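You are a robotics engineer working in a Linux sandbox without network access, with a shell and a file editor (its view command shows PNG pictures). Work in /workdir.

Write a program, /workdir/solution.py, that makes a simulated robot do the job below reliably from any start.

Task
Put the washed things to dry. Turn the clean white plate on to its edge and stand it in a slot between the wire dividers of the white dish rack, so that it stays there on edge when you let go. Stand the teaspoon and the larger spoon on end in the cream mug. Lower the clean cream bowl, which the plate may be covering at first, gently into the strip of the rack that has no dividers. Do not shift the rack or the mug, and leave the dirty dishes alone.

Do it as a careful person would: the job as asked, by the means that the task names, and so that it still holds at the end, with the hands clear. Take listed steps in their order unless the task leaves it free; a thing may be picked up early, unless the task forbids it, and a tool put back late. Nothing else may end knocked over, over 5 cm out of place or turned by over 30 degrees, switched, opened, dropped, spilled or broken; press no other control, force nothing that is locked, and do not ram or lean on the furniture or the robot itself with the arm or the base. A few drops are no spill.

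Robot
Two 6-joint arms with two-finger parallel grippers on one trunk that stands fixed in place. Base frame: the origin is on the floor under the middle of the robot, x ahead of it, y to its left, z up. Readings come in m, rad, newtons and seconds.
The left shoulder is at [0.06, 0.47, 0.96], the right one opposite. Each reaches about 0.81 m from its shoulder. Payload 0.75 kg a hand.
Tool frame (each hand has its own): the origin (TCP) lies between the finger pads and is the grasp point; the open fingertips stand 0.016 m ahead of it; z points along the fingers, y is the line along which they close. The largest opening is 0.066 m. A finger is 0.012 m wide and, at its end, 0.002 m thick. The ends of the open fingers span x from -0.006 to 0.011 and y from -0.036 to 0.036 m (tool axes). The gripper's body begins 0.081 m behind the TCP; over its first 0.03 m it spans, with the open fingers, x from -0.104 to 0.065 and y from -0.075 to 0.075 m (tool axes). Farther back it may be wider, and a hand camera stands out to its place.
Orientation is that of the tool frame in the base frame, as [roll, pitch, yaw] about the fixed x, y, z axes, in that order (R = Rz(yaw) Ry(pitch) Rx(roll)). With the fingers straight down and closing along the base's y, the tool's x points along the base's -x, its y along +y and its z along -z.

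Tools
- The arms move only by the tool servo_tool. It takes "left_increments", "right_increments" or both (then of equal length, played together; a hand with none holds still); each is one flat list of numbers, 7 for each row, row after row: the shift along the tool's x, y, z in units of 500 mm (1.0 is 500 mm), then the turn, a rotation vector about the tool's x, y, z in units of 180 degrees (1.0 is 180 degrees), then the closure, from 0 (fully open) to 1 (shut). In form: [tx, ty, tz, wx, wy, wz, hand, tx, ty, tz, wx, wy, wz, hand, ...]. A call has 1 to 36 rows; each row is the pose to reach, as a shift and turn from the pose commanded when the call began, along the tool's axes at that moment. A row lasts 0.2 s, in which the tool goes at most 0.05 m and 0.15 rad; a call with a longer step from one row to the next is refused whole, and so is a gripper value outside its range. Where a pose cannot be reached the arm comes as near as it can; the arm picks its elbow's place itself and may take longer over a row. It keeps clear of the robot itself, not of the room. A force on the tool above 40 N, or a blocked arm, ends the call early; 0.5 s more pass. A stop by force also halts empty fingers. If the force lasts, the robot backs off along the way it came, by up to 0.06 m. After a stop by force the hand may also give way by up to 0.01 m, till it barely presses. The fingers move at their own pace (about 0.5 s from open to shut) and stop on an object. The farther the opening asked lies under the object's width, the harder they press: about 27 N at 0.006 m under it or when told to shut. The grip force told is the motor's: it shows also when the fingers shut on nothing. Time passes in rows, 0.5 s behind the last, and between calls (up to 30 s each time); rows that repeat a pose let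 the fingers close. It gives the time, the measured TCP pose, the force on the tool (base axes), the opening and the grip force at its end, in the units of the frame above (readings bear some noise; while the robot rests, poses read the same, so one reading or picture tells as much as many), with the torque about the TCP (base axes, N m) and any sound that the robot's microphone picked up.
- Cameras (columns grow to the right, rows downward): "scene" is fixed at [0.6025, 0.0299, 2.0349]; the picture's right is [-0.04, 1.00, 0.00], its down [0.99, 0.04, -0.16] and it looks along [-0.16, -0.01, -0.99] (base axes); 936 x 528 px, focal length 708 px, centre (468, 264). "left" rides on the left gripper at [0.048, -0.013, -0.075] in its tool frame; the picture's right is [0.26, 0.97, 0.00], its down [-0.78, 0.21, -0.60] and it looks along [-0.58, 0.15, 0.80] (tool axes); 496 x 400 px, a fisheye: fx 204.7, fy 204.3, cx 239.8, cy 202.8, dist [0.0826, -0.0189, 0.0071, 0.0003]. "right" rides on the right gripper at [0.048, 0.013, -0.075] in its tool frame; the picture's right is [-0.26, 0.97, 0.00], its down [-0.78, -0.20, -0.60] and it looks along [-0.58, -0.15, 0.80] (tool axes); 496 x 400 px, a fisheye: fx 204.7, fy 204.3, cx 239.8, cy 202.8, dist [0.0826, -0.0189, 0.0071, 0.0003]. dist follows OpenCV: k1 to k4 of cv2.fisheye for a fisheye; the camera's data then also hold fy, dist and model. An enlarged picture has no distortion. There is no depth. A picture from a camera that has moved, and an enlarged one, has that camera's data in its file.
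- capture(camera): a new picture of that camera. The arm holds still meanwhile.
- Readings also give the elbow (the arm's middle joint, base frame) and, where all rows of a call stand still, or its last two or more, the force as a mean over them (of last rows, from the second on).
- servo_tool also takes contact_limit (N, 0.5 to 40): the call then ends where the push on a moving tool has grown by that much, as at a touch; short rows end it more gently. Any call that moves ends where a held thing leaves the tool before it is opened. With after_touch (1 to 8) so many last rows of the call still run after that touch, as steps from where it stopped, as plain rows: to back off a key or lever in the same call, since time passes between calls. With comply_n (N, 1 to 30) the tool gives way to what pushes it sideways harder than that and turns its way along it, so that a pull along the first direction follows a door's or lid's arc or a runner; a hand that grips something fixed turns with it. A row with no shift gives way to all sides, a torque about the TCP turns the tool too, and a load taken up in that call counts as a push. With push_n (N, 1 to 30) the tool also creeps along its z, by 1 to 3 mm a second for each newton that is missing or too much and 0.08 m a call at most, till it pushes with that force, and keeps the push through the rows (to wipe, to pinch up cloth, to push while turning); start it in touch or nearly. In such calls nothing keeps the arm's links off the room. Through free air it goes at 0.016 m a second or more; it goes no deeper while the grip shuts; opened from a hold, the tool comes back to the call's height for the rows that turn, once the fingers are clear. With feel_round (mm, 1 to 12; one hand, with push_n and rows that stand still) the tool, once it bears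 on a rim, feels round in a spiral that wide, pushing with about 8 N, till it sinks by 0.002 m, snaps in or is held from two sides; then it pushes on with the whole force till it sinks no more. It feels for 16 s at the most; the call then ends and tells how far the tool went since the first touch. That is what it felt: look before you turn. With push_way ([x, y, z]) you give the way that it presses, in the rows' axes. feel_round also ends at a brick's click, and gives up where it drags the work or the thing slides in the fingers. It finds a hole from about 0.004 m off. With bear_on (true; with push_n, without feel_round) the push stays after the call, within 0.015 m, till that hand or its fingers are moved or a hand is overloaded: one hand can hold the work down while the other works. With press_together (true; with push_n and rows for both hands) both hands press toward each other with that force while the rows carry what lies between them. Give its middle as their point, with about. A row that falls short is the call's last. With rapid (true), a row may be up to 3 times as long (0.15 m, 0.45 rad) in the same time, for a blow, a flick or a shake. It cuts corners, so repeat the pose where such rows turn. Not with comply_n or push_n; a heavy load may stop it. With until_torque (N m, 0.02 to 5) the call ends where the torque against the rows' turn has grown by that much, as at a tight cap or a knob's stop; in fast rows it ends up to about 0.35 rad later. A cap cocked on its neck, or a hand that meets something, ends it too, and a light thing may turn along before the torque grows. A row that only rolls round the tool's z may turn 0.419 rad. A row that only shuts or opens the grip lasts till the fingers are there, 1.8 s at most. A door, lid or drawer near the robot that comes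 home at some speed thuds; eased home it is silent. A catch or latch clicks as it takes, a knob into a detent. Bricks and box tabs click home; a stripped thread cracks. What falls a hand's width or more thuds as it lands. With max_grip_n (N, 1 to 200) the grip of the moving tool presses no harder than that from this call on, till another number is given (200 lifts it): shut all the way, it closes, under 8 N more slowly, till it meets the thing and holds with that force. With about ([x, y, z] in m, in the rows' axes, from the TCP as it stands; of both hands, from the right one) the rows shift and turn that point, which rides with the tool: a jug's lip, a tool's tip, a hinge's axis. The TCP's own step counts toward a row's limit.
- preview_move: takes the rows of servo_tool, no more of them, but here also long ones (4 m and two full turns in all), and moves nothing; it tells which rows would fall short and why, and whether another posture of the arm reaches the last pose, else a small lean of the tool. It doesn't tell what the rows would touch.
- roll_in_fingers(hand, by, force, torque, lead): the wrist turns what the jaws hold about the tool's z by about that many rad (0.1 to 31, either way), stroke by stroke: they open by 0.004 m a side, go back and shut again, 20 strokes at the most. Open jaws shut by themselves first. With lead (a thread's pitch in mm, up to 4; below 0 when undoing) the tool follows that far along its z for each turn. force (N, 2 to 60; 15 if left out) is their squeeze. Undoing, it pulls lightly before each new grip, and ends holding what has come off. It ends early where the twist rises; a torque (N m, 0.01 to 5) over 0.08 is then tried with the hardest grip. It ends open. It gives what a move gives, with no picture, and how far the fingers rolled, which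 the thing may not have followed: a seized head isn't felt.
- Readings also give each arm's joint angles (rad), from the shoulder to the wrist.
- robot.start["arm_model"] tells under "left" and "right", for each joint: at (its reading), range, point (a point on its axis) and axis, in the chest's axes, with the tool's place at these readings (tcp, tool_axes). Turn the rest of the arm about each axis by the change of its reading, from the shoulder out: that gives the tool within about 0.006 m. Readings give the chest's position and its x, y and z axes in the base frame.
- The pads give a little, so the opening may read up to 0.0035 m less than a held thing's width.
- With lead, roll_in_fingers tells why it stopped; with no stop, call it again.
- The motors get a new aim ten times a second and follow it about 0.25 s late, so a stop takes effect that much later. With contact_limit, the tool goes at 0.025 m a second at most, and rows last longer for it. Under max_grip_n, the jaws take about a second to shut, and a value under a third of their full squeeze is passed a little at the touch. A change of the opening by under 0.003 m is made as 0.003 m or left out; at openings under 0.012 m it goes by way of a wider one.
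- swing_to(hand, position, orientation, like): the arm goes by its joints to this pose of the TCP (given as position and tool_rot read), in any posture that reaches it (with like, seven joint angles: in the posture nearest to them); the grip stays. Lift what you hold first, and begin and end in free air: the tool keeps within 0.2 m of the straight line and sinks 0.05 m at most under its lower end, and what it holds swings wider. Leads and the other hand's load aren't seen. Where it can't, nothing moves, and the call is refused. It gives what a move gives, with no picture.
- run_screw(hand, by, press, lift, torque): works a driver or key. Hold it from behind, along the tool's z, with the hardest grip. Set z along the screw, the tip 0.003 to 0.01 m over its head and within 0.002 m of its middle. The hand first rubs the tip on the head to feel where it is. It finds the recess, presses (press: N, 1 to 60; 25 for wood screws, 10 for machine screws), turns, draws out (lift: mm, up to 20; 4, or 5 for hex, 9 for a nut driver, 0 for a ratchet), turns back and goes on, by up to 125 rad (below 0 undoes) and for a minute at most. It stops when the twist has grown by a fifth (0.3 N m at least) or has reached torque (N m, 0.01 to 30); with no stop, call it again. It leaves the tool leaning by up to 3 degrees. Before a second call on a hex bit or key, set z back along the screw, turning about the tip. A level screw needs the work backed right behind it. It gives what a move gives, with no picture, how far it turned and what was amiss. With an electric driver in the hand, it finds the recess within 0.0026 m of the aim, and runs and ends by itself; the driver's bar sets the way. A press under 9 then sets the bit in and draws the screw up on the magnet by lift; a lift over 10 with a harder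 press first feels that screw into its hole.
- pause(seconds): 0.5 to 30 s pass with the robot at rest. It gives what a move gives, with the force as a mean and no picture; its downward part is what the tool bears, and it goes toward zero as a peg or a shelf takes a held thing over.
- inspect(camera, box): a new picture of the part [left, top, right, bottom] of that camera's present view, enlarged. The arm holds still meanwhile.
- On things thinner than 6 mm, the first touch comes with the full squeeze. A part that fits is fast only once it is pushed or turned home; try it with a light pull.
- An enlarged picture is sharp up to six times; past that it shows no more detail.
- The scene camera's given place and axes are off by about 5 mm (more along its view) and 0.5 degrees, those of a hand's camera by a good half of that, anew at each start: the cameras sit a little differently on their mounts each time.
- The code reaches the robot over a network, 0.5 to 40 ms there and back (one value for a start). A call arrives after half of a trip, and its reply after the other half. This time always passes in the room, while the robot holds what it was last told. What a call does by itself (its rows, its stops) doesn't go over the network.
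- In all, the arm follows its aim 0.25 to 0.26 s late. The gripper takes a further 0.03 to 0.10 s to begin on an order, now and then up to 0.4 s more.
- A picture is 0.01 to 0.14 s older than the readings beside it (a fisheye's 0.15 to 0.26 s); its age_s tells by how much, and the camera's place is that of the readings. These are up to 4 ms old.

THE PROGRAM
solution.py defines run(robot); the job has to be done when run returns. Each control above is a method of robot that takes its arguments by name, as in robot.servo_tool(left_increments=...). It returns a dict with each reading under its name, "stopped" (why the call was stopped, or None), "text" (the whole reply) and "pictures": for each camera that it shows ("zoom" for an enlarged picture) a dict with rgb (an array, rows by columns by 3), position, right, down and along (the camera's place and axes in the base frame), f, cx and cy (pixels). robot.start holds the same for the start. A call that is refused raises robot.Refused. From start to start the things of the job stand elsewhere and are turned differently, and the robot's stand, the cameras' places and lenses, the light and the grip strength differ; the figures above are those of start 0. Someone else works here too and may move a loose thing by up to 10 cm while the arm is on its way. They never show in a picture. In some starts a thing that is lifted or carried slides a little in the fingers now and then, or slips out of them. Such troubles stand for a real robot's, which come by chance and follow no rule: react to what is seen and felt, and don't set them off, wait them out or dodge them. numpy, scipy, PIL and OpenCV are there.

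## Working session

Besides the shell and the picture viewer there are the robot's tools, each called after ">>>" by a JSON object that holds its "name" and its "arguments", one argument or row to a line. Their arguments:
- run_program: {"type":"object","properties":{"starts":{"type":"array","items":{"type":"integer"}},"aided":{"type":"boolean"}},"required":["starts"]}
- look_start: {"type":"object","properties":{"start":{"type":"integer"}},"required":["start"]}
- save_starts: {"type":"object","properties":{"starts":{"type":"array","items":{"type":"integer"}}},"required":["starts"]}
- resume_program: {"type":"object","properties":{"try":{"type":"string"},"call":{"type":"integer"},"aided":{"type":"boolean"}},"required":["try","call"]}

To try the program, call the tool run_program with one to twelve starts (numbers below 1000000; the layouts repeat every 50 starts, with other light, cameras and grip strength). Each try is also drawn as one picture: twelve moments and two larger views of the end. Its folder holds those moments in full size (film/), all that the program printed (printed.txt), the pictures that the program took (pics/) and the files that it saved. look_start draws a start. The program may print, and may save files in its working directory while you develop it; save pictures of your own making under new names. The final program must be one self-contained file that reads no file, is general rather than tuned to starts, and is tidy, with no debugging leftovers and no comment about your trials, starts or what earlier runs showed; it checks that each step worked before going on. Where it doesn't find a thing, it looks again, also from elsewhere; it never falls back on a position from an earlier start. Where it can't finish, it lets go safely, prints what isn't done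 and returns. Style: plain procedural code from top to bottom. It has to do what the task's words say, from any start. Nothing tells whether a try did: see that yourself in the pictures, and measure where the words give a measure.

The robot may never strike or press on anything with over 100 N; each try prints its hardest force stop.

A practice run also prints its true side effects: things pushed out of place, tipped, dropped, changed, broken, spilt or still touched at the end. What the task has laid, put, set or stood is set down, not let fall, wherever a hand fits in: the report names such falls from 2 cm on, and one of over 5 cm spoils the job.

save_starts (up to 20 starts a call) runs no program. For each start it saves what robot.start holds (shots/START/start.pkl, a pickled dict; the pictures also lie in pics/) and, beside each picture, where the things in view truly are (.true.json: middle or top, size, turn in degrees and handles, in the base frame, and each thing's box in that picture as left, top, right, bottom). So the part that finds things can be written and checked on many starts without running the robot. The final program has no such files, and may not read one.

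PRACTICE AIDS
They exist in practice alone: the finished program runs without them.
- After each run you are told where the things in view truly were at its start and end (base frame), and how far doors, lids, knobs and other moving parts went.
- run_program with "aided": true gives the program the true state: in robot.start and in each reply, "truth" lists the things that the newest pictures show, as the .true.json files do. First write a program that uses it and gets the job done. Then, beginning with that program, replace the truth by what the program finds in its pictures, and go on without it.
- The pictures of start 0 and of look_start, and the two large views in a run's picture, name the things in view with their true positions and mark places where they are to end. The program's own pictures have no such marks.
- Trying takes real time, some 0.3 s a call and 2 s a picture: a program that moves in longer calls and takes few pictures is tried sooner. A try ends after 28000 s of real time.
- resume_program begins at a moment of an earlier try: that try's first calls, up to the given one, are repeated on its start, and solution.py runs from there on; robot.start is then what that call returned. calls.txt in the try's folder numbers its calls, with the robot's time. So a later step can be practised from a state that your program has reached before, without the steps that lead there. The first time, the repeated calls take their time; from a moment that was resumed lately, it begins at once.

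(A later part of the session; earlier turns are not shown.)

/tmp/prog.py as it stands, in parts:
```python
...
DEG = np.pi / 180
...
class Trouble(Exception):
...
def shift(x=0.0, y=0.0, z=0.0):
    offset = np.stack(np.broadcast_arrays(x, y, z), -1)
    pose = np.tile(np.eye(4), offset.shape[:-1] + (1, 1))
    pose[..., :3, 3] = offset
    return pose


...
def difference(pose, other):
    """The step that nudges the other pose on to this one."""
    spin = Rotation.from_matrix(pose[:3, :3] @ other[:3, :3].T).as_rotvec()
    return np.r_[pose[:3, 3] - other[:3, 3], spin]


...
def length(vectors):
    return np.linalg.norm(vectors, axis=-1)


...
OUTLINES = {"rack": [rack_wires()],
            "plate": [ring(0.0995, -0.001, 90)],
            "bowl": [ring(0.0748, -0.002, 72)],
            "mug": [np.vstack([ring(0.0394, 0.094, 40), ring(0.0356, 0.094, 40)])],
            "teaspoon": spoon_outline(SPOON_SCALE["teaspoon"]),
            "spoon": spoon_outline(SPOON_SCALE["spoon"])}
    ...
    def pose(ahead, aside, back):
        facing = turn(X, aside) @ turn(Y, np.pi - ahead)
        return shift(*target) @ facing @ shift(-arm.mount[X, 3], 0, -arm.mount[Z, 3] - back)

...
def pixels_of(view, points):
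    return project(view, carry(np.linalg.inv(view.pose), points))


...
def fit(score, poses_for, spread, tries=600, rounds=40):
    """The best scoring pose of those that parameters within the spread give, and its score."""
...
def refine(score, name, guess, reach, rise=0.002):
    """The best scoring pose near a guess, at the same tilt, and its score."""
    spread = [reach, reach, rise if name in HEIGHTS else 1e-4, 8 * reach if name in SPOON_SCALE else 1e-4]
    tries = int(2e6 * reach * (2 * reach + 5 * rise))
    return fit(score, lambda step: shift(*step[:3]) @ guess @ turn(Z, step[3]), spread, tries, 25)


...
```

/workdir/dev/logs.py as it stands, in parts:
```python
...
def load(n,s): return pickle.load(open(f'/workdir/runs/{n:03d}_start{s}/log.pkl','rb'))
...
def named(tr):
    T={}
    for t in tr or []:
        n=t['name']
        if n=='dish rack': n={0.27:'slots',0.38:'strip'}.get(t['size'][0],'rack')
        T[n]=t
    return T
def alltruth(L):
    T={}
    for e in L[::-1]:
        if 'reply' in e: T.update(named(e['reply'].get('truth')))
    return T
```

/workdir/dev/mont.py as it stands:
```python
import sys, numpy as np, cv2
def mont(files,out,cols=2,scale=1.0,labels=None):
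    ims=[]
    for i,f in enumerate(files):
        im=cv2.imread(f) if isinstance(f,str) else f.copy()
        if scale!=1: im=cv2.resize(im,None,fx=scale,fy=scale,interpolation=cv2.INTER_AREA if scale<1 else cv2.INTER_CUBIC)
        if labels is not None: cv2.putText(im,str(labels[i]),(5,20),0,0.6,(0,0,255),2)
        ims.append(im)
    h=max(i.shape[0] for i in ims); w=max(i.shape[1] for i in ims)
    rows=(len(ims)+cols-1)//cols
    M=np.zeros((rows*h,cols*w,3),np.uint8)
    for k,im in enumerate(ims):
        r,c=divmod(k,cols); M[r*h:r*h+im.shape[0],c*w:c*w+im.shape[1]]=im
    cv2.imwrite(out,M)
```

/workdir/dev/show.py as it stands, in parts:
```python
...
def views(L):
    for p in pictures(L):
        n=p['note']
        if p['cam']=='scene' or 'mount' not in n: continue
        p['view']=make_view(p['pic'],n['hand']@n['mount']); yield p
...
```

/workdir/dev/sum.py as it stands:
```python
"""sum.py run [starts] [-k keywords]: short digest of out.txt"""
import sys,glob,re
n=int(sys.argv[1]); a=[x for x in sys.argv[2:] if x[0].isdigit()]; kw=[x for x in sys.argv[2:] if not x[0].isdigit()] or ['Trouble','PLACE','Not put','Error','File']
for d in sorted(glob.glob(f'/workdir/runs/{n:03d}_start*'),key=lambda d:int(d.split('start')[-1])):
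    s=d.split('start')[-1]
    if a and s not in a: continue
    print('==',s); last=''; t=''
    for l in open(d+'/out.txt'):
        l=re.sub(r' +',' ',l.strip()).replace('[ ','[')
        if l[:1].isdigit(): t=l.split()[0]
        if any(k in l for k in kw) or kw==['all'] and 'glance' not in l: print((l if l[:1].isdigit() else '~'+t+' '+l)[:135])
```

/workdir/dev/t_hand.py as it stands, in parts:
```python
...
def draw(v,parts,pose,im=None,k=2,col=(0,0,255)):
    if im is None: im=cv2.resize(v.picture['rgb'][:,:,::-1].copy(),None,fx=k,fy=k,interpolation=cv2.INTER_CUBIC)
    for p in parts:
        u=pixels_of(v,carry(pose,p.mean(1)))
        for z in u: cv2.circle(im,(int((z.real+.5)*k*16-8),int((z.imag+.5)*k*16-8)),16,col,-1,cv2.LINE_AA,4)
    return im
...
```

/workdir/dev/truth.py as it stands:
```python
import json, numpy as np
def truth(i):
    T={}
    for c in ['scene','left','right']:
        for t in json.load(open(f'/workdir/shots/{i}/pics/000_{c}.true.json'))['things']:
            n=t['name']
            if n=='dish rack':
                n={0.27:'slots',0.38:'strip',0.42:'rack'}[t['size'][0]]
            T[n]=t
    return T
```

View /workdir/view/a.png

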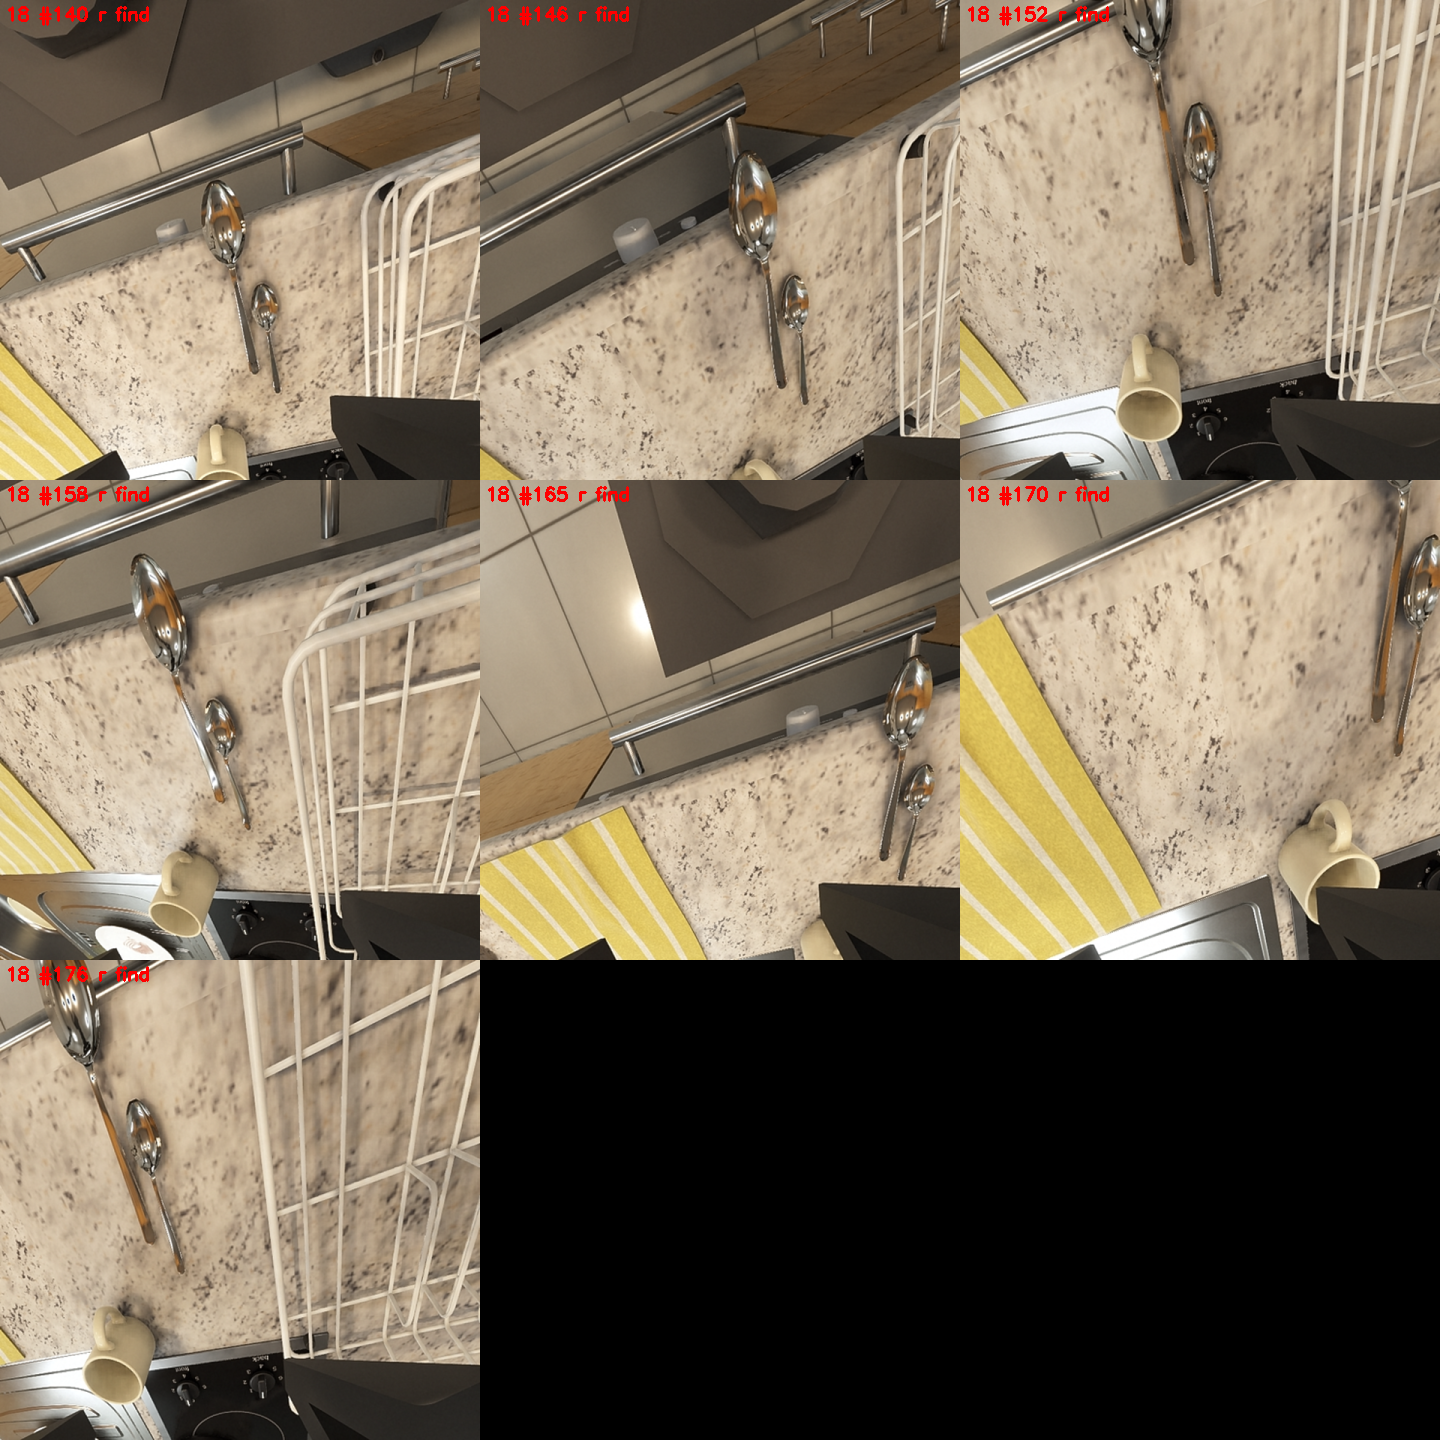

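```bash
cd /workdir && cat dev/t_hand.py | head -40; cat dev/logs.py; cat dev/t_grip.py | head -30; grep -n "glance" runs/024_start18/out.txt | sed -n 8,20p
```

```text
import sys,time; sys.path.insert(0,'/workdir/dev')
from logs import *; import build; S=build.module(); globals().update({k:v for k,v in vars(S).items() if k[0]!='_'})
def draw(v,parts,pose,im=None,k=2,col=(0,0,255)):
    if im is None: im=cv2.resize(v.picture['rgb'][:,:,::-1].copy(),None,fx=k,fy=k,interpolation=cv2.INTER_CUBIC)
    for p in parts:
        u=pixels_of(v,carry(pose,p.mean(1)))
        for z in u: cv2.circle(im,(int((z.real+.5)*k*16-8),int((z.imag+.5)*k*16-8)),16,col,-1,cv2.LINE_AA,4)
    return im
if __name__=='__main__':
  n=int(sys.argv[1]); ims=[]
  for s in starts(n):
    L=load(n,s); P=pictures(L); d=L[0]['reply']
    v=make_view(d['pictures']['scene']); z=make_view(P[0]['pic'])
    C=scan(z,'rack',.9,(.25,.7,-.35,.35),.004,np.arange(0,360,2)*DEG)
    R=[fit([z],OUTLINES['rack'],lambda x:nudge(c,x.T),[.02,.02,.02,.1,.1,.05],2,1500,80) for c in C]; rack,sc=max(R,key=lambda r:r[1])
    print(s,'scene',rack[:3,3],np.degrees(rack[2,:2]),np.round([r[1] for r in R],2))
    for h in('left','right'):
        arm=SimpleNamespace(side=h); take_reading(arm,d); m=calibrate_mount(arm,d['pictures'][h])
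        for p in P:
            if p['cam']!=h or p['zoom']: continue
            rd=p['note']['read']; v=make_view(p['pic'],m); out=[]
            for rep in range(3):
                t=time.time()
                T,sc=fit([v],OUTLINES['rack'],lambda x:np.linalg.inv(nudge(rd,x.T))@rack,[.02]*3+[.12]*3,1.5,12000,80)
                e=difference(rack@np.linalg.inv(T),rd); print('  ',p['tag'],round(sc,2),(e[:3]*1000).round(1),np.degrees(e[3:]).round(1),'%.1f'%(time.time()-t),end='')
            print(); ims.append(draw(v,OUTLINES['rack'],T)[:480])
  mont(ims[:12],'/workdir/view/a.png',3,.65)
import pickle,glob,numpy as np,cv2,sys
sys.path.insert(0,'/workdir/dev'); sys.path.insert(0,'/workdir')
from mont import mont
np.set_printoptions(suppress=True,linewidth=200,precision=4)
def load(n,s): return pickle.load(open(f'/workdir/runs/{n:03d}_start{s}/log.pkl','rb'))
def starts(n): return sorted(int(d.split('start')[-1]) for d in glob.glob(f'/workdir/runs/{n:03d}_start*'))
def pictures(L):
    out=[]; tag={}
    for i,e in enumerate(L):
        if e['name']=='note': tag=e
        elif e['name'] in('capture','inspect'): out.append(dict(i=i,tag=tag.get('tag'),note=tag,cam=e['kw']['camera'],zoom=e['name']=='inspect',pic=next(iter(e['reply']['pictures'].values())),truth=named(e['reply'].get('truth'))))
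    return out
def named(tr):
    T={}
    for t in tr or []:
        n=t['name']
        if n=='dish rack': n={0.27:'slots',0.38:'strip'}.get(t['size'][0],'rack')
        T[n]=t
    return T
def alltruth(L):
    T={}
    for e in L[::-1]:
        if 'reply' in e: T.update(named(e['reply'].get('truth')))
    return T
"""t_grip.py run start k : draws the k-th grip fit (green: before, red: fitted)"""
import sys; sys.path.insert(0,'/workdir/dev')
from t_hand import *
OFF={'plate':shift(z=-.01),'bowl':shift(z=-.034),'spoon':shift(z=.009),'teaspoon':shift(z=.007)}
def cases(runs,names=None):
  for r in runs:
    for s in starts(r):
        try: L=load(r,s)
        except Exception: continue
        fix=L[-1].get('fix'); k=0
        for i,e in enumerate(L):
            if e.get('tag')=='fit_grip':
                k+=1
                if names and e['thing'] not in names: continue
                yield dict(e,r=r,s=s,k=k-1,i=i,fix=fix)
def build_views(c):
    pairs=[]
    for p in c['pairs']:
        old,new=[make_view(*v) for v in p]; old.image=new.image=new.image-old.image+128; pairs.append((old,new))
    return pairs,make_view(*c['own'])
def err(c,P): return ((c['fix']@P@OFF[c['thing']])[:3,3]-c['true']['centre'])*1000
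if __name__=='__main__':
    ims=[];lab=[]
    for arg in sys.argv[2:]:
        s,k=map(int,arg.split(':')); c=next(c for c in cases([int(sys.argv[1])]) if c['s']==s and c['k']==k); pairs,own=build_views(c); n=c['thing']
        h,g,v=fit_grip(n,c['hand_pose'],c['grip'],pairs,own,c['reach']); print(arg,n,'%.2f'%v,err(c,c['hand_pose']@c['grip']).round(),err(c,h@g).round(),c['reach'],c['true'].get('tilt'))
        for w,P in((pairs[0][1],h@g),(pairs[1][1],h@g),(own,c['hand_pose']@g)):
            kk=480/max(w.image.shape[:2]); im=cv2.resize((np.clip(w.image,0,255).astype(np.uint8) if '-diff' in lab else w.picture['rgb'])[:,:,::-1].copy(),None,fx=kk,fy=kk,interpolation=cv2.INTER_CUBIC)
            draw(w,OUTLINES[n],c['hand_pose']@c['grip'],im,kk,(0,255,0)); ims.append(draw(w,OUTLINES[n],P,im,kk))
    mont(ims,'/workdir/view/a.png',3,1)
16:69   glance l line_up 0.39 1mm 0.8deg
19:128   glance r watch 0.56 19mm 3.6deg
20:130   glance l is_in_place 0.46 22mm 2.9deg
22:139   glance r find 0.60 2mm 2.6deg
23:145   glance r find 0.31
24:151   glance r find 0.55 9mm 1.4deg
28:157   glance r find 0.59 23mm 2.6deg
29:164   glance r find 0.29
33:169   glance r find 0.20
34:175   glance r find 0.55 19mm 1.4deg
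```

```bash
cd /workdir && cat > dev/t_mug.py <<'E'
"""t_mug.py run start: mug scores at the true place in the find views"""
import sys; sys.path.insert(0,'/workdir/dev')
from show import *
L=load(int(sys.argv[1]),int(sys.argv[2])); fix=L[-1]['fix']; T=alltruth(L); m=T['mug']; print(m)
c=np.array(m['centre']); yaw=m['yaw']*DEG
ims=[]
for p in views(L):
    if p['zoom'] and p['cam']=='right' and p['tag'].startswith('find'):
        h=np.array(m['handles'][0])-c; h=h[:2]/length(h[:2]); P=np.linalg.inv(fix)@shift(*(c[:2]-.019*h),.9)
        v=p['view']; sc=partial(likeness,[v],OUTLINES['mug'],1.2)
        a,s=refine(sc,'mug',P,.02); b,s2=fit(sc,lambda st:shift(*st)@P,[.03]*3,8000,60)
        print(p['i'],v.pose[:3,3].round(2),'%.2f'%s,(difference(a,P)[:3]*1e3).round(),'%.2f'%s2,(difference(b,P)[:3]*1e3).round())
        z=pixels_of(v,P[None,:3,3]+[0,0,.07])[0]; im=draw(v,OUTLINES['mug'],a,k=3); x,y=int(np.clip(z.real*3,180,im.shape[1]-180)),int(np.clip(z.imag*3,180,im.shape[0]-180)); ims.append(im[y-180:y+180,x-180:x+180].copy())
mont(ims,'/workdir/view/a.png',4,1)
E
python3 dev/t_mug.py 24 18
```

```text
{'name': 'mug', 'centre': [0.493, -0.469, 0.947], 'size': [0.116, 0.078, 0.095], 'yaw': 172.0, 'tilt': 0, 'foot_top_z': [0.9, 0.995], 'handles': [[0.44, -0.461, 0.955]]}
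140 [ 0.2  -0.39  1.3 ] 0.30 [-19.   2.   0.] 0.37 [ -1.  -5. -24.]
146 [ 0.18 -0.56  1.25] 0.06 [ 8. 19. -0.] 0.27 [-13. -12. -29.]
152 [ 0.31 -0.4   1.29] 0.42 [-18.   5.  -0.] 0.66 [  3.  -4. -30.]
158 [ 0.19 -0.22  1.26] 0.32 [-20.  20.  -0.] 0.59 [ 10.  -8. -30.]
165 [ 0.19 -0.55  1.3 ] 0.24 [  7. -19.   0.] 0.26 [ -3. -24.   6.]
170 [ 0.33 -0.6   1.29] 0.28 [-8.  3. -0.] 0.29 [-9.  1.  6.]
176 [ 0.32 -0.27  1.28] 0.33 [-13.  17.  -0.] 0.61 [  2.  -5. -30.]
```

View /workdir/view/a.png

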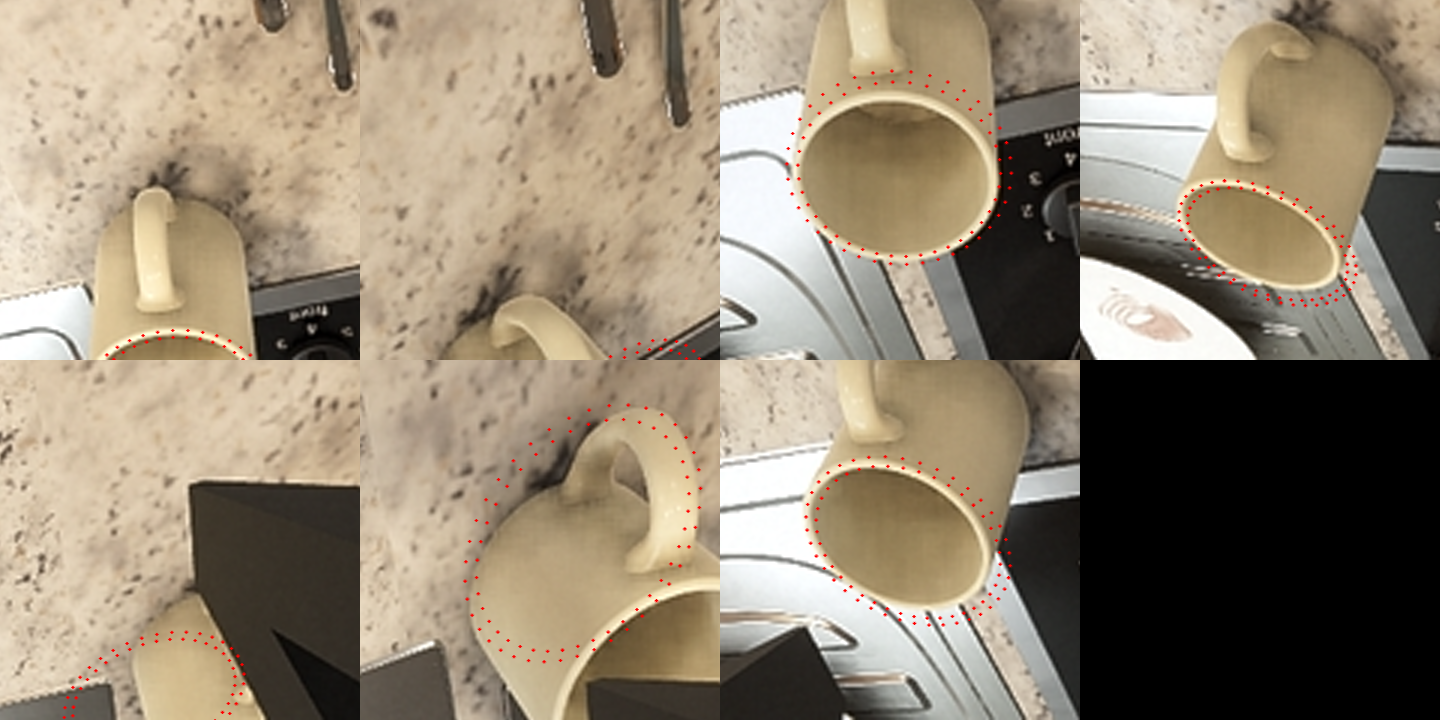

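```bash
cd /workdir && python3 - <<'E'
import sys; sys.path.insert(0,'/workdir/dev')
from logs import *
L=load(24,18); last=None
for i,e in enumerate(L):
    T=named(e.get('reply',{}).get('truth'))
    k={n:(T[n].get('top') or T[n].get('centre'),T[n].get('yaw'),T[n].get('tilt')) for n in('strip','slots','rack','cereal bowl') if n in T}
    if last is None: last={}
    ch={n:v for n,v in k.items() if last.get(n)!=v}
    if ch: print(i,e['name'],ch); last.update(ch)
E
grep -n "glance" runs/024_start18/out.txt | head -9; ls runs/024_start18 | head -20; cat runs/024_start18/printed.txt | tail
```

```text
0 start {'strip': ([0.305, -0.068, 0.924], -86.0, None), 'slots': ([0.433, -0.019, 0.924], -86.0, None), 'cereal bowl': ([0.46, 0.33, 0.934], -90.0, 0)}
3 servo_tool {'rack': ([0.388, -0.062, 0.963], -86.0, 0)}
50 servo_tool {'cereal bowl': ([0.47, 0.332, 0.936], -91.0, 3)}
52 servo_tool {'cereal bowl': ([0.471, 0.333, 0.935], -92.0, 1)}
53 servo_tool {'cereal bowl': ([0.471, 0.333, 0.934], -92.0, 0)}
60 servo_tool {'cereal bowl': ([0.482, 0.339, 0.934], -63.0, 0)}
61 servo_tool {'cereal bowl': ([0.483, 0.339, 0.934], -61.0, 0)}
109 servo_tool {'strip': ([0.304, -0.068, 0.92], -86.0, None), 'slots': ([0.432, -0.018, 0.925], -86.0, None), 'rack': ([0.385, -0.06, 0.963], -86.0, 3)}
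110 servo_tool {'rack': ([0.385, -0.06, 0.963], -86.0, 4)}
111 servo_tool {'slots': ([0.431, -0.018, 0.925], -86.0, None), 'rack': ([0.384, -0.06, 0.963], -86.0, 4)}
112 servo_tool {'strip': ([0.304, -0.067, 0.919], -86.0, None), 'rack': ([0.384, -0.059, 0.963], -86.0, 5)}
113 servo_tool {'strip': ([0.303, -0.067, 0.919], -86.0, None)}
114 servo_tool {'strip': ([0.303, -0.068, 0.919], -86.0, None), 'rack': ([0.384, -0.06, 0.963], -86.0, 5)}
2:7   glance l orient 0.75 10mm 2.2deg
3:12   glance r orient 0.83 8mm 5.9deg
4:18   glance l find 0.63 4mm 0.4deg
5:24   glance l find 0.53 5mm 0.6deg
6:30   glance l find 0.58 6mm 0.5deg
10:37   glance l pick 0.02
15:67   glance r watch 0.72 6mm 0.9deg
16:69   glance l line_up 0.39 1mm 0.8deg
19:128   glance r watch 0.56 19mm 3.6deg
calls.txt
film
film.png
log.pkl
out.txt
pics
printed.txt
solution.py
CRASH
```

```bash
cd /workdir; cat dev/t_picks.py; python3 dev/t_picks.py "[20,21,22,23,24]" | awk '{print}' | head -90
```

```text
import sys; sys.path.insert(0,'/workdir/dev')
from t_hand import *
def one(a):
    r,s=a; out=[]
    try: L=load(r,s)
    except Exception: return out
    C=[(i,e) for i,e in enumerate(L) if e['name']=='servo_tool' and 'right_increments' in e['kw']]
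    for k in range(1,len(C)):
        i,e=C[k]
        if e['kw']['right_increments'][6]==1 and C[k-1][1]['kw']['right_increments'][6]<1:
            R=e['reply']; Rm=Rotation.from_euler('xyz',R['right_tool_rot']).as_matrix(); T=named(R.get('truth')); p=np.array(R['right_position'])
            n=min((n for n in SPOON_SCALE if n in T),key=lambda n:length(np.array(T[n]['centre'])-p),default=None)
            if not n: continue
            seq=[]
            for j,f in C[k:]:
                if f['kw']['right_increments'][6]<1: break
                seq.append(f)
            h=next((f['held'] for f in seq if 'held' in f),None); G=np.linalg.inv(h[2]) if h else None
            W=[f['reply']['right_gripper_width']*1e3 for f in seq]; lost=any('left the tool' in (f['reply']['stopped'] or '') for f in seq)
            out.append((abs(np.degrees(np.arcsin(G[2,1] if h else Rm[2,1]))),r,s,n[:3],G[0,3]*1e3 if h else 0,W[0],W[-1],T[n].get('tilt'),'LOST@%d'%len(seq) if lost else ''))
    return out
if __name__=='__main__':
    from multiprocessing import Pool
    A=sorted(sum(Pool(2).map(one,[(r,s) for r in eval(sys.argv[1]) for s in starts(r)]),[]))
    ok=[a for a in A if a[0]<8 and a[5]>4 and not a[8] and abs(a[5]-a[6])<.8]; print(len(ok),'plain good picks of',len(A))
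    for a in A:
        if a not in ok: print('tilt%3.0f %d:%3d %s at%4.0f w %.1f>%.1f roll %s %s'%a)
50 plain good picks of 68
tilt  0 24: 15 tea at -31 w 5.9>7.3 roll 175 
tilt  1 24: 19 spo at -36 w 8.7>0.0 roll 0 LOST@7
tilt  2 22:  5 tea at   0 w 0.0>0.0 roll 5 
tilt  2 23:  5 spo at -45 w 9.6>1.6 roll 13 
tilt  2 24: 15 spo at -41 w 9.2>2.0 roll 14 
tilt  3 23: 13 tea at   0 w 0.0>0.0 roll 13 
tilt  9 20: 51 tea at -19 w 6.0>1.2 roll 6 
tilt  9 23:  5 tea at -20 w 5.6>1.6 roll 17 
tilt 12 24: 21 tea at  12 w 4.7>4.3 roll 12 
tilt 12 20: 59 tea at  12 w 4.6>4.6 roll 2 
tilt 21 23: 64 tea at  -5 w 5.3>5.0 roll 10 
tilt 24 20:  0 tea at  12 w 4.3>4.3 roll 25 
tilt 25 24: 15 tea at -18 w 2.0>0.0 roll 36 LOST@4
tilt 25 22:  3 tea at   9 w 4.7>4.2 roll 26 
tilt 27 20: 72 tea at   0 w 0.0>0.0 roll 0 
tilt 28 24: 15 tea at  12 w 2.0>0.0 roll 58 LOST@10
tilt 29 24: 15 tea at   0 w 0.0>0.0 roll 13 
tilt 30 20: 72 tea at   8 w 4.1>4.1 roll 17 
```

```bash
cd /workdir && cat dev/t_plan.py; cat dev/t_side.py | head -30; cat dev/top.py | head -20; python3 dev/sum.py 24 15 all | sed -n 8,60p | cut -c1-150
```

```text
import sys,time; sys.path.insert(0,'/workdir/dev')
from t_hand import *
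from truth import truth
def poses_of(T):
    P={}
    if 'strip' in T: P['rack']=shift(*T['strip']['top'][:2],.9)@turn(Z,(T['strip']['yaw']+90)*DEG)@shift(.083)
    if 'side plate' in T: P['plate']=shift(*T['side plate']['centre'][:2],.982)
    if 'cereal bowl' in T: P['bowl']=shift(*T['cereal bowl']['centre'][:2],.968)
    elif 'plate' in P: P['bowl']=shift(z=-.014)@P['plate']
    if 'mug' in T: P['mug']=shift(*T['mug']['centre'][:2],.9)@turn(Z,T['mug']['yaw']*DEG)@shift(-.019)
    elif 'drying mug' in T: P['mug']=shift(*T['drying mug']['top'][:2],.9)@turn(Z,T['drying mug']['yaw']*DEG)
    for n in SPOON_SCALE:
        if n in T: P[n]=shift(*T[n]['centre'][:2],.9)@turn(Z,T[n]['yaw']*DEG)
    return P
def mkworld(s):
    d=pickle.load(open(f'/workdir/shots/{s}/start.pkl','rb')); P=poses_of(truth(s))
    world=SimpleNamespace(things=P,arms=[],left_limit=P['plate'][1,3]+.19,middle=P['rack'][:3,3])
    for side,k in(('left',1),('right',-1)):
        arm=SimpleNamespace(side=side,shoulder=np.array([.06,.47*k,.96]),error=NO_ERROR,opening=WIDEST,holds=None,grip=None,mount=shift(.0482,-.0128*k,-.0747))
        take_reading(arm,d); arm.read=shift(.3,.47*k,1.16)@turn(Y,np.pi); arm.aim=arm.read; world.arms.append(arm)
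    return world
def gaps(world,arm,name,tools,skip):
    b=hand_balls(OPENING[name])
    if 'v' in sys.argv:
        for n,p in world.things.items():
            if n in skip: continue
            g=distance_to(n,*np.moveaxis(carry(np.linalg.inv(p)@tools,b[:,:3]),-1,0))-b[:,3]
            if g.min()<.012: i,j=np.unravel_index(g.argmin(),g.shape); print('    ',n,'%.0f'%(g.min()*1000),'pose',i,'ball',b[j])
    return ((clearance(world,arm,carry(tools,b[:,:3]),skip)-b[:,3]).min()*1000)
if __name__=='__main__':
  for s in eval(sys.argv[1]):
    w=mkworld(s)
    if len(w.things)<6: print(s,'missing',list(w.things)); continue
    for name in [n for n in('plate','teaspoon','spoon','bowl') if n in sys.argv]:
        arm=w.arms[name in SPOON_SCALE]; t=time.time(); cost=lambda c:grip_cost(w,arm,name,c[:5])+rest_cost(w,arm,name,np.linalg.inv(grip_on(name,c[:5])),c[5:]); c=choose(cost,GRIP_RANGE[name],REST_RANGE[name]); v=cost(c)
        g=np.linalg.inv(grip_on(name,c[:5])); W=way_to_grip(w,name,c[:5]); R=way_to_rest(w,name,c[5:]); Tl=R@np.linalg.inv(g)
        if name in sys.argv[2:]: print(s,name[:3],'%.3f'%v,'G %.3f %3.0f %3.0f %3.0f %+.0f'%(c[0],*c[1:4]/DEG,np.sign(c[4])),'gap %.0f'%(gaps(w,arm,name,W,(name,'counter'))),
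          '| R %.2f %4.0f %3.0f %2.0f %+.0f'%(c[5],c[6]/DEG,c[7]/DEG,c[8]*1000,np.sign(c[9])),'gap %.0f bend %.2f'%(gaps(w,arm,name,Tl,(name,)),solve(arm,Tl)[:,2].min()))
        w.things[name]=R[-1]
import sys; sys.path.insert(0,'/workdir/dev')
from t_plan import *
def one(s):
    w=mkworld(s); arm=w.arms[0]; pose=w.things['plate']; out=[]
    for side in(1,-1):
        def cost(c):
            g=c[:5].copy(); g[4]=side
            return grip_cost(w,arm,'plate',pose,g)+rest_cost(w,arm,'plate',np.linalg.inv(grip_on('plate',g)),c[5:])
        c,v=choose(cost,GRIP_RANGE['plate'],REST_RANGE['plate']); out.append('%.3f give%2.0f slot%d %+d'%(v,c[3]/DEG,round(c[5]),np.sign(c[9])))
    return '%2d yaw%4.0f '%(s,np.arctan2(w.things['rack'][1,0],w.things['rack'][0,0])/DEG)+' | '.join(out)
if __name__=='__main__':
    from multiprocessing import Pool
    R=Pool(2).map(one,eval(sys.argv[1]))
    for a,b in zip(R[::2],R[1::2]): print(a,'  ||',b)
import sys; sys.path.insert(0,'/workdir/dev')
from t_plan import *
def top(P,lab,k=620):
    im=np.full((290,330,3),255,np.uint8)
    f=lambda p:(int((p[1]+.6)*-k+330),int((.7-p[0])*k))
    for n,pose in P.items():
        for part in OUTLINES[n]:
            for a,b in carry(pose,part.reshape(-1,3)).reshape(-1,2,3): cv2.line(im,f(a),f(b),(0,0,255) if n=='teaspoon' else (0,0,0),1,cv2.LINE_AA)
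    a,b=carry(P['mug'],np.array([(.039,0,0),(.078,0,0)])); cv2.line(im,f(a),f(b),(0,0,0),5)
    cv2.putText(im,lab,(270,20),0,.7,(255,0,0),2); return im
if __name__=='__main__':
    ims=[top(poses_of(truth(s)),str(s)) for s in eval(sys.argv[1]) if 'mug' in poses_of(truth(s))]
    while len(ims)%5: ims.append(ims[0]*0+255)
    cv2.imwrite('/workdir/view/a.png',np.vstack([np.hstack(ims[i:i+5]) for i in range(0,len(ims),5)]))
48 short pick [0. -0. 0.] w 0.036
58 choose 0.002 [6.92 0.76 0.15 0. -0.75]
76 grip plate 0.36 [0. 0. 7.] [2. -1. -0.] hand [1. 2. -1.] err [2 3 -5]
104 short put [-0. -0. 5.] w 0.0043
122 IN PLACE plate 0.37 err [0 3 -2] true [0.452, 0.114, 1.02] 81
141 recognise mug 3 best 0.69 other 0.40 [0.477 -0.414 0.9 ] tilt 0 err [4 -1 1]
141 recognise spoon 3 best 0.50 other 0.47 [0.313 -0.341 0.9 ] tilt 0 err [9 1 0]
141 recognise teaspoon 3 best 0.48 other 0.48 [0.354 -0.252 0.9 ] tilt 0 err [3 -1 0]
141 choose 0.014 [-0.02 0.43 0.31 -0. -0.41 0.18 1.53 -0.57 0.01 0. ]
141 choose 0.017 [0. 0.47 0.18 0. -0.27 0.04 -0.21 -0.42]
145 sight teaspoon 0.27 True [5. 3. -0.] 2deg err [8 2 0]
149 sight teaspoon 0.33 True [-8. -3. -0.] 2deg err [0 -1 0]
170 short pick [-1. -1. -2.] w 0.0211
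~170 Trouble: the right arm stopped in row 1 (right hand): the held thing left the tool; the commanded pose is now the measured one
195 recognise mug 3 best 0.67 other 0.41 [0.475 -0.416 0.9 ] tilt 0 err [2 -2 1]
195 recognise spoon 3 best 0.48 other 0.40 [0.305 -0.343 0.9 ] tilt 0 err [2 -1 0]
195 recognise teaspoon 3 best 0.55 other 0.46 [0.354 -0.255 0.9 ] tilt 0 err [1 -1 0]
195 choose 0.014 [-0.02 0.45 0.12 0. -0.33 0.22 1.44 -0.48 0.01 0. ]
195 choose 0.014 [0. 0.46 0.1 -0. -0.69 0.04 -0.23 -0.4 ]
199 sight teaspoon 0.34 True [1. 6. 0.] 1deg err [2 5 0]
203 sight teaspoon 0.32 True [-2. 3. 0.] 0deg err [0 8 0]
224 short pick [-0. 2. -7.] w 0.0218
~224 Trouble: the fingers did not get the teaspoon
246 recognise mug 3 best 0.69 other 0.36 [0.478 -0.413 0.9 ] tilt 0 err [6 0 1]
246 recognise spoon 3 best 0.50 other 0.39 [0.31 -0.341 0.9 ] tilt 0 err [7 0 0]
246 recognise teaspoon 3 best 0.53 other 0.47 [0.358 -0.249 0.9 ] tilt 0 err [3 1 0]
246 choose 0.019 [-0.02 0.52 0.09 0. -1. 0.23 1.61 -0.55 0.01 0. ]
246 choose 0.016 [0.01 0.49 -0.13 -0. -0.47 0.03 -0.21 -0.2 ]
250 sight teaspoon 0.37 True [-1. -0. -0.] 2deg err [1 0 0]
254 sight teaspoon 0.33 True [-2. 1. -0.] 0deg err [0 1 0]
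272 short pick [-1. 1. -1.] w 0.0215
~272 Trouble: the right arm stopped in row 5 (right hand): the held thing left the tool; the commanded pose is now the measured one
302 recognise mug 3 best 0.69 other 0.41 [0.476 -0.414 0.9 ] tilt 0 err [3 -1 1]
302 recognise spoon 3 best 0.54 other 0.39 [0.308 -0.344 0.9 ] tilt 0 err [5 0 0]
302 recognise teaspoon 3 best 0.41 other 0.46 [0.344 -0.307 0.9 ] tilt 0 err [-5 -3 -1]
302 choose 0.007 [-0.02 -0.21 0.57 0. 0.03 0.18 0.03 0.3 0.01 0. ]
302 choose 0.005 [0.01 0.11 0.05 0. -0.23 0.06 -0.24 -1.14]
305 sight teaspoon 0.37 True [4. 4. -0.] 4deg err [-1 1 -1]
309 sight teaspoon 0.37 True [-5. -2. -0.] 2deg err [-6 -1 -1]
330 short pick [-0. -0. -3.] w 0.0215
378 choose 0.001 [-0.03 -0. 0.16 -0. -0.54 0.18 0.87 -0.02 0. 0. ]
381 sight teaspoon 0.48 True [-0. -3. -0.] 2deg err [-6 6 0]
385 sight teaspoon 0.36 True [-4. 6. -0.] 0deg err [-10 12 0]
406 short pick [-0. 0. -1.] w 0.0218
418 sight mug 0.64 True [-2. 0. 0.] 0deg err [2 -1 1]
418 choose 0.001 [0.18 1.09 0. 0. 0. ]
437 grip teaspoon 0.25 [-1. 1. -6.] [-2. 39. -3.] hand [4. -5. -1.] err [-6 -40 7]
439 choose 0.004 [0.17 0.97 0.01 0.01 0. ]
457 grip teaspoon 0.29 [-10. 3. -3.] [-3. 35. 4.] hand [1. 1. 1.] err [4 -18 37]
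459 choose 0.012 [0.17 -3.89 -0.87 0. 0. ]
478 grip teaspoon 0.38 [8. -3. -1.] [2. -2. -2.] hand [8. -15. 1.] err [-1 -2 41]
514 short put [1. -1. -31.] w 0.0073
~514 Trouble: the teaspoon did not go right down
```

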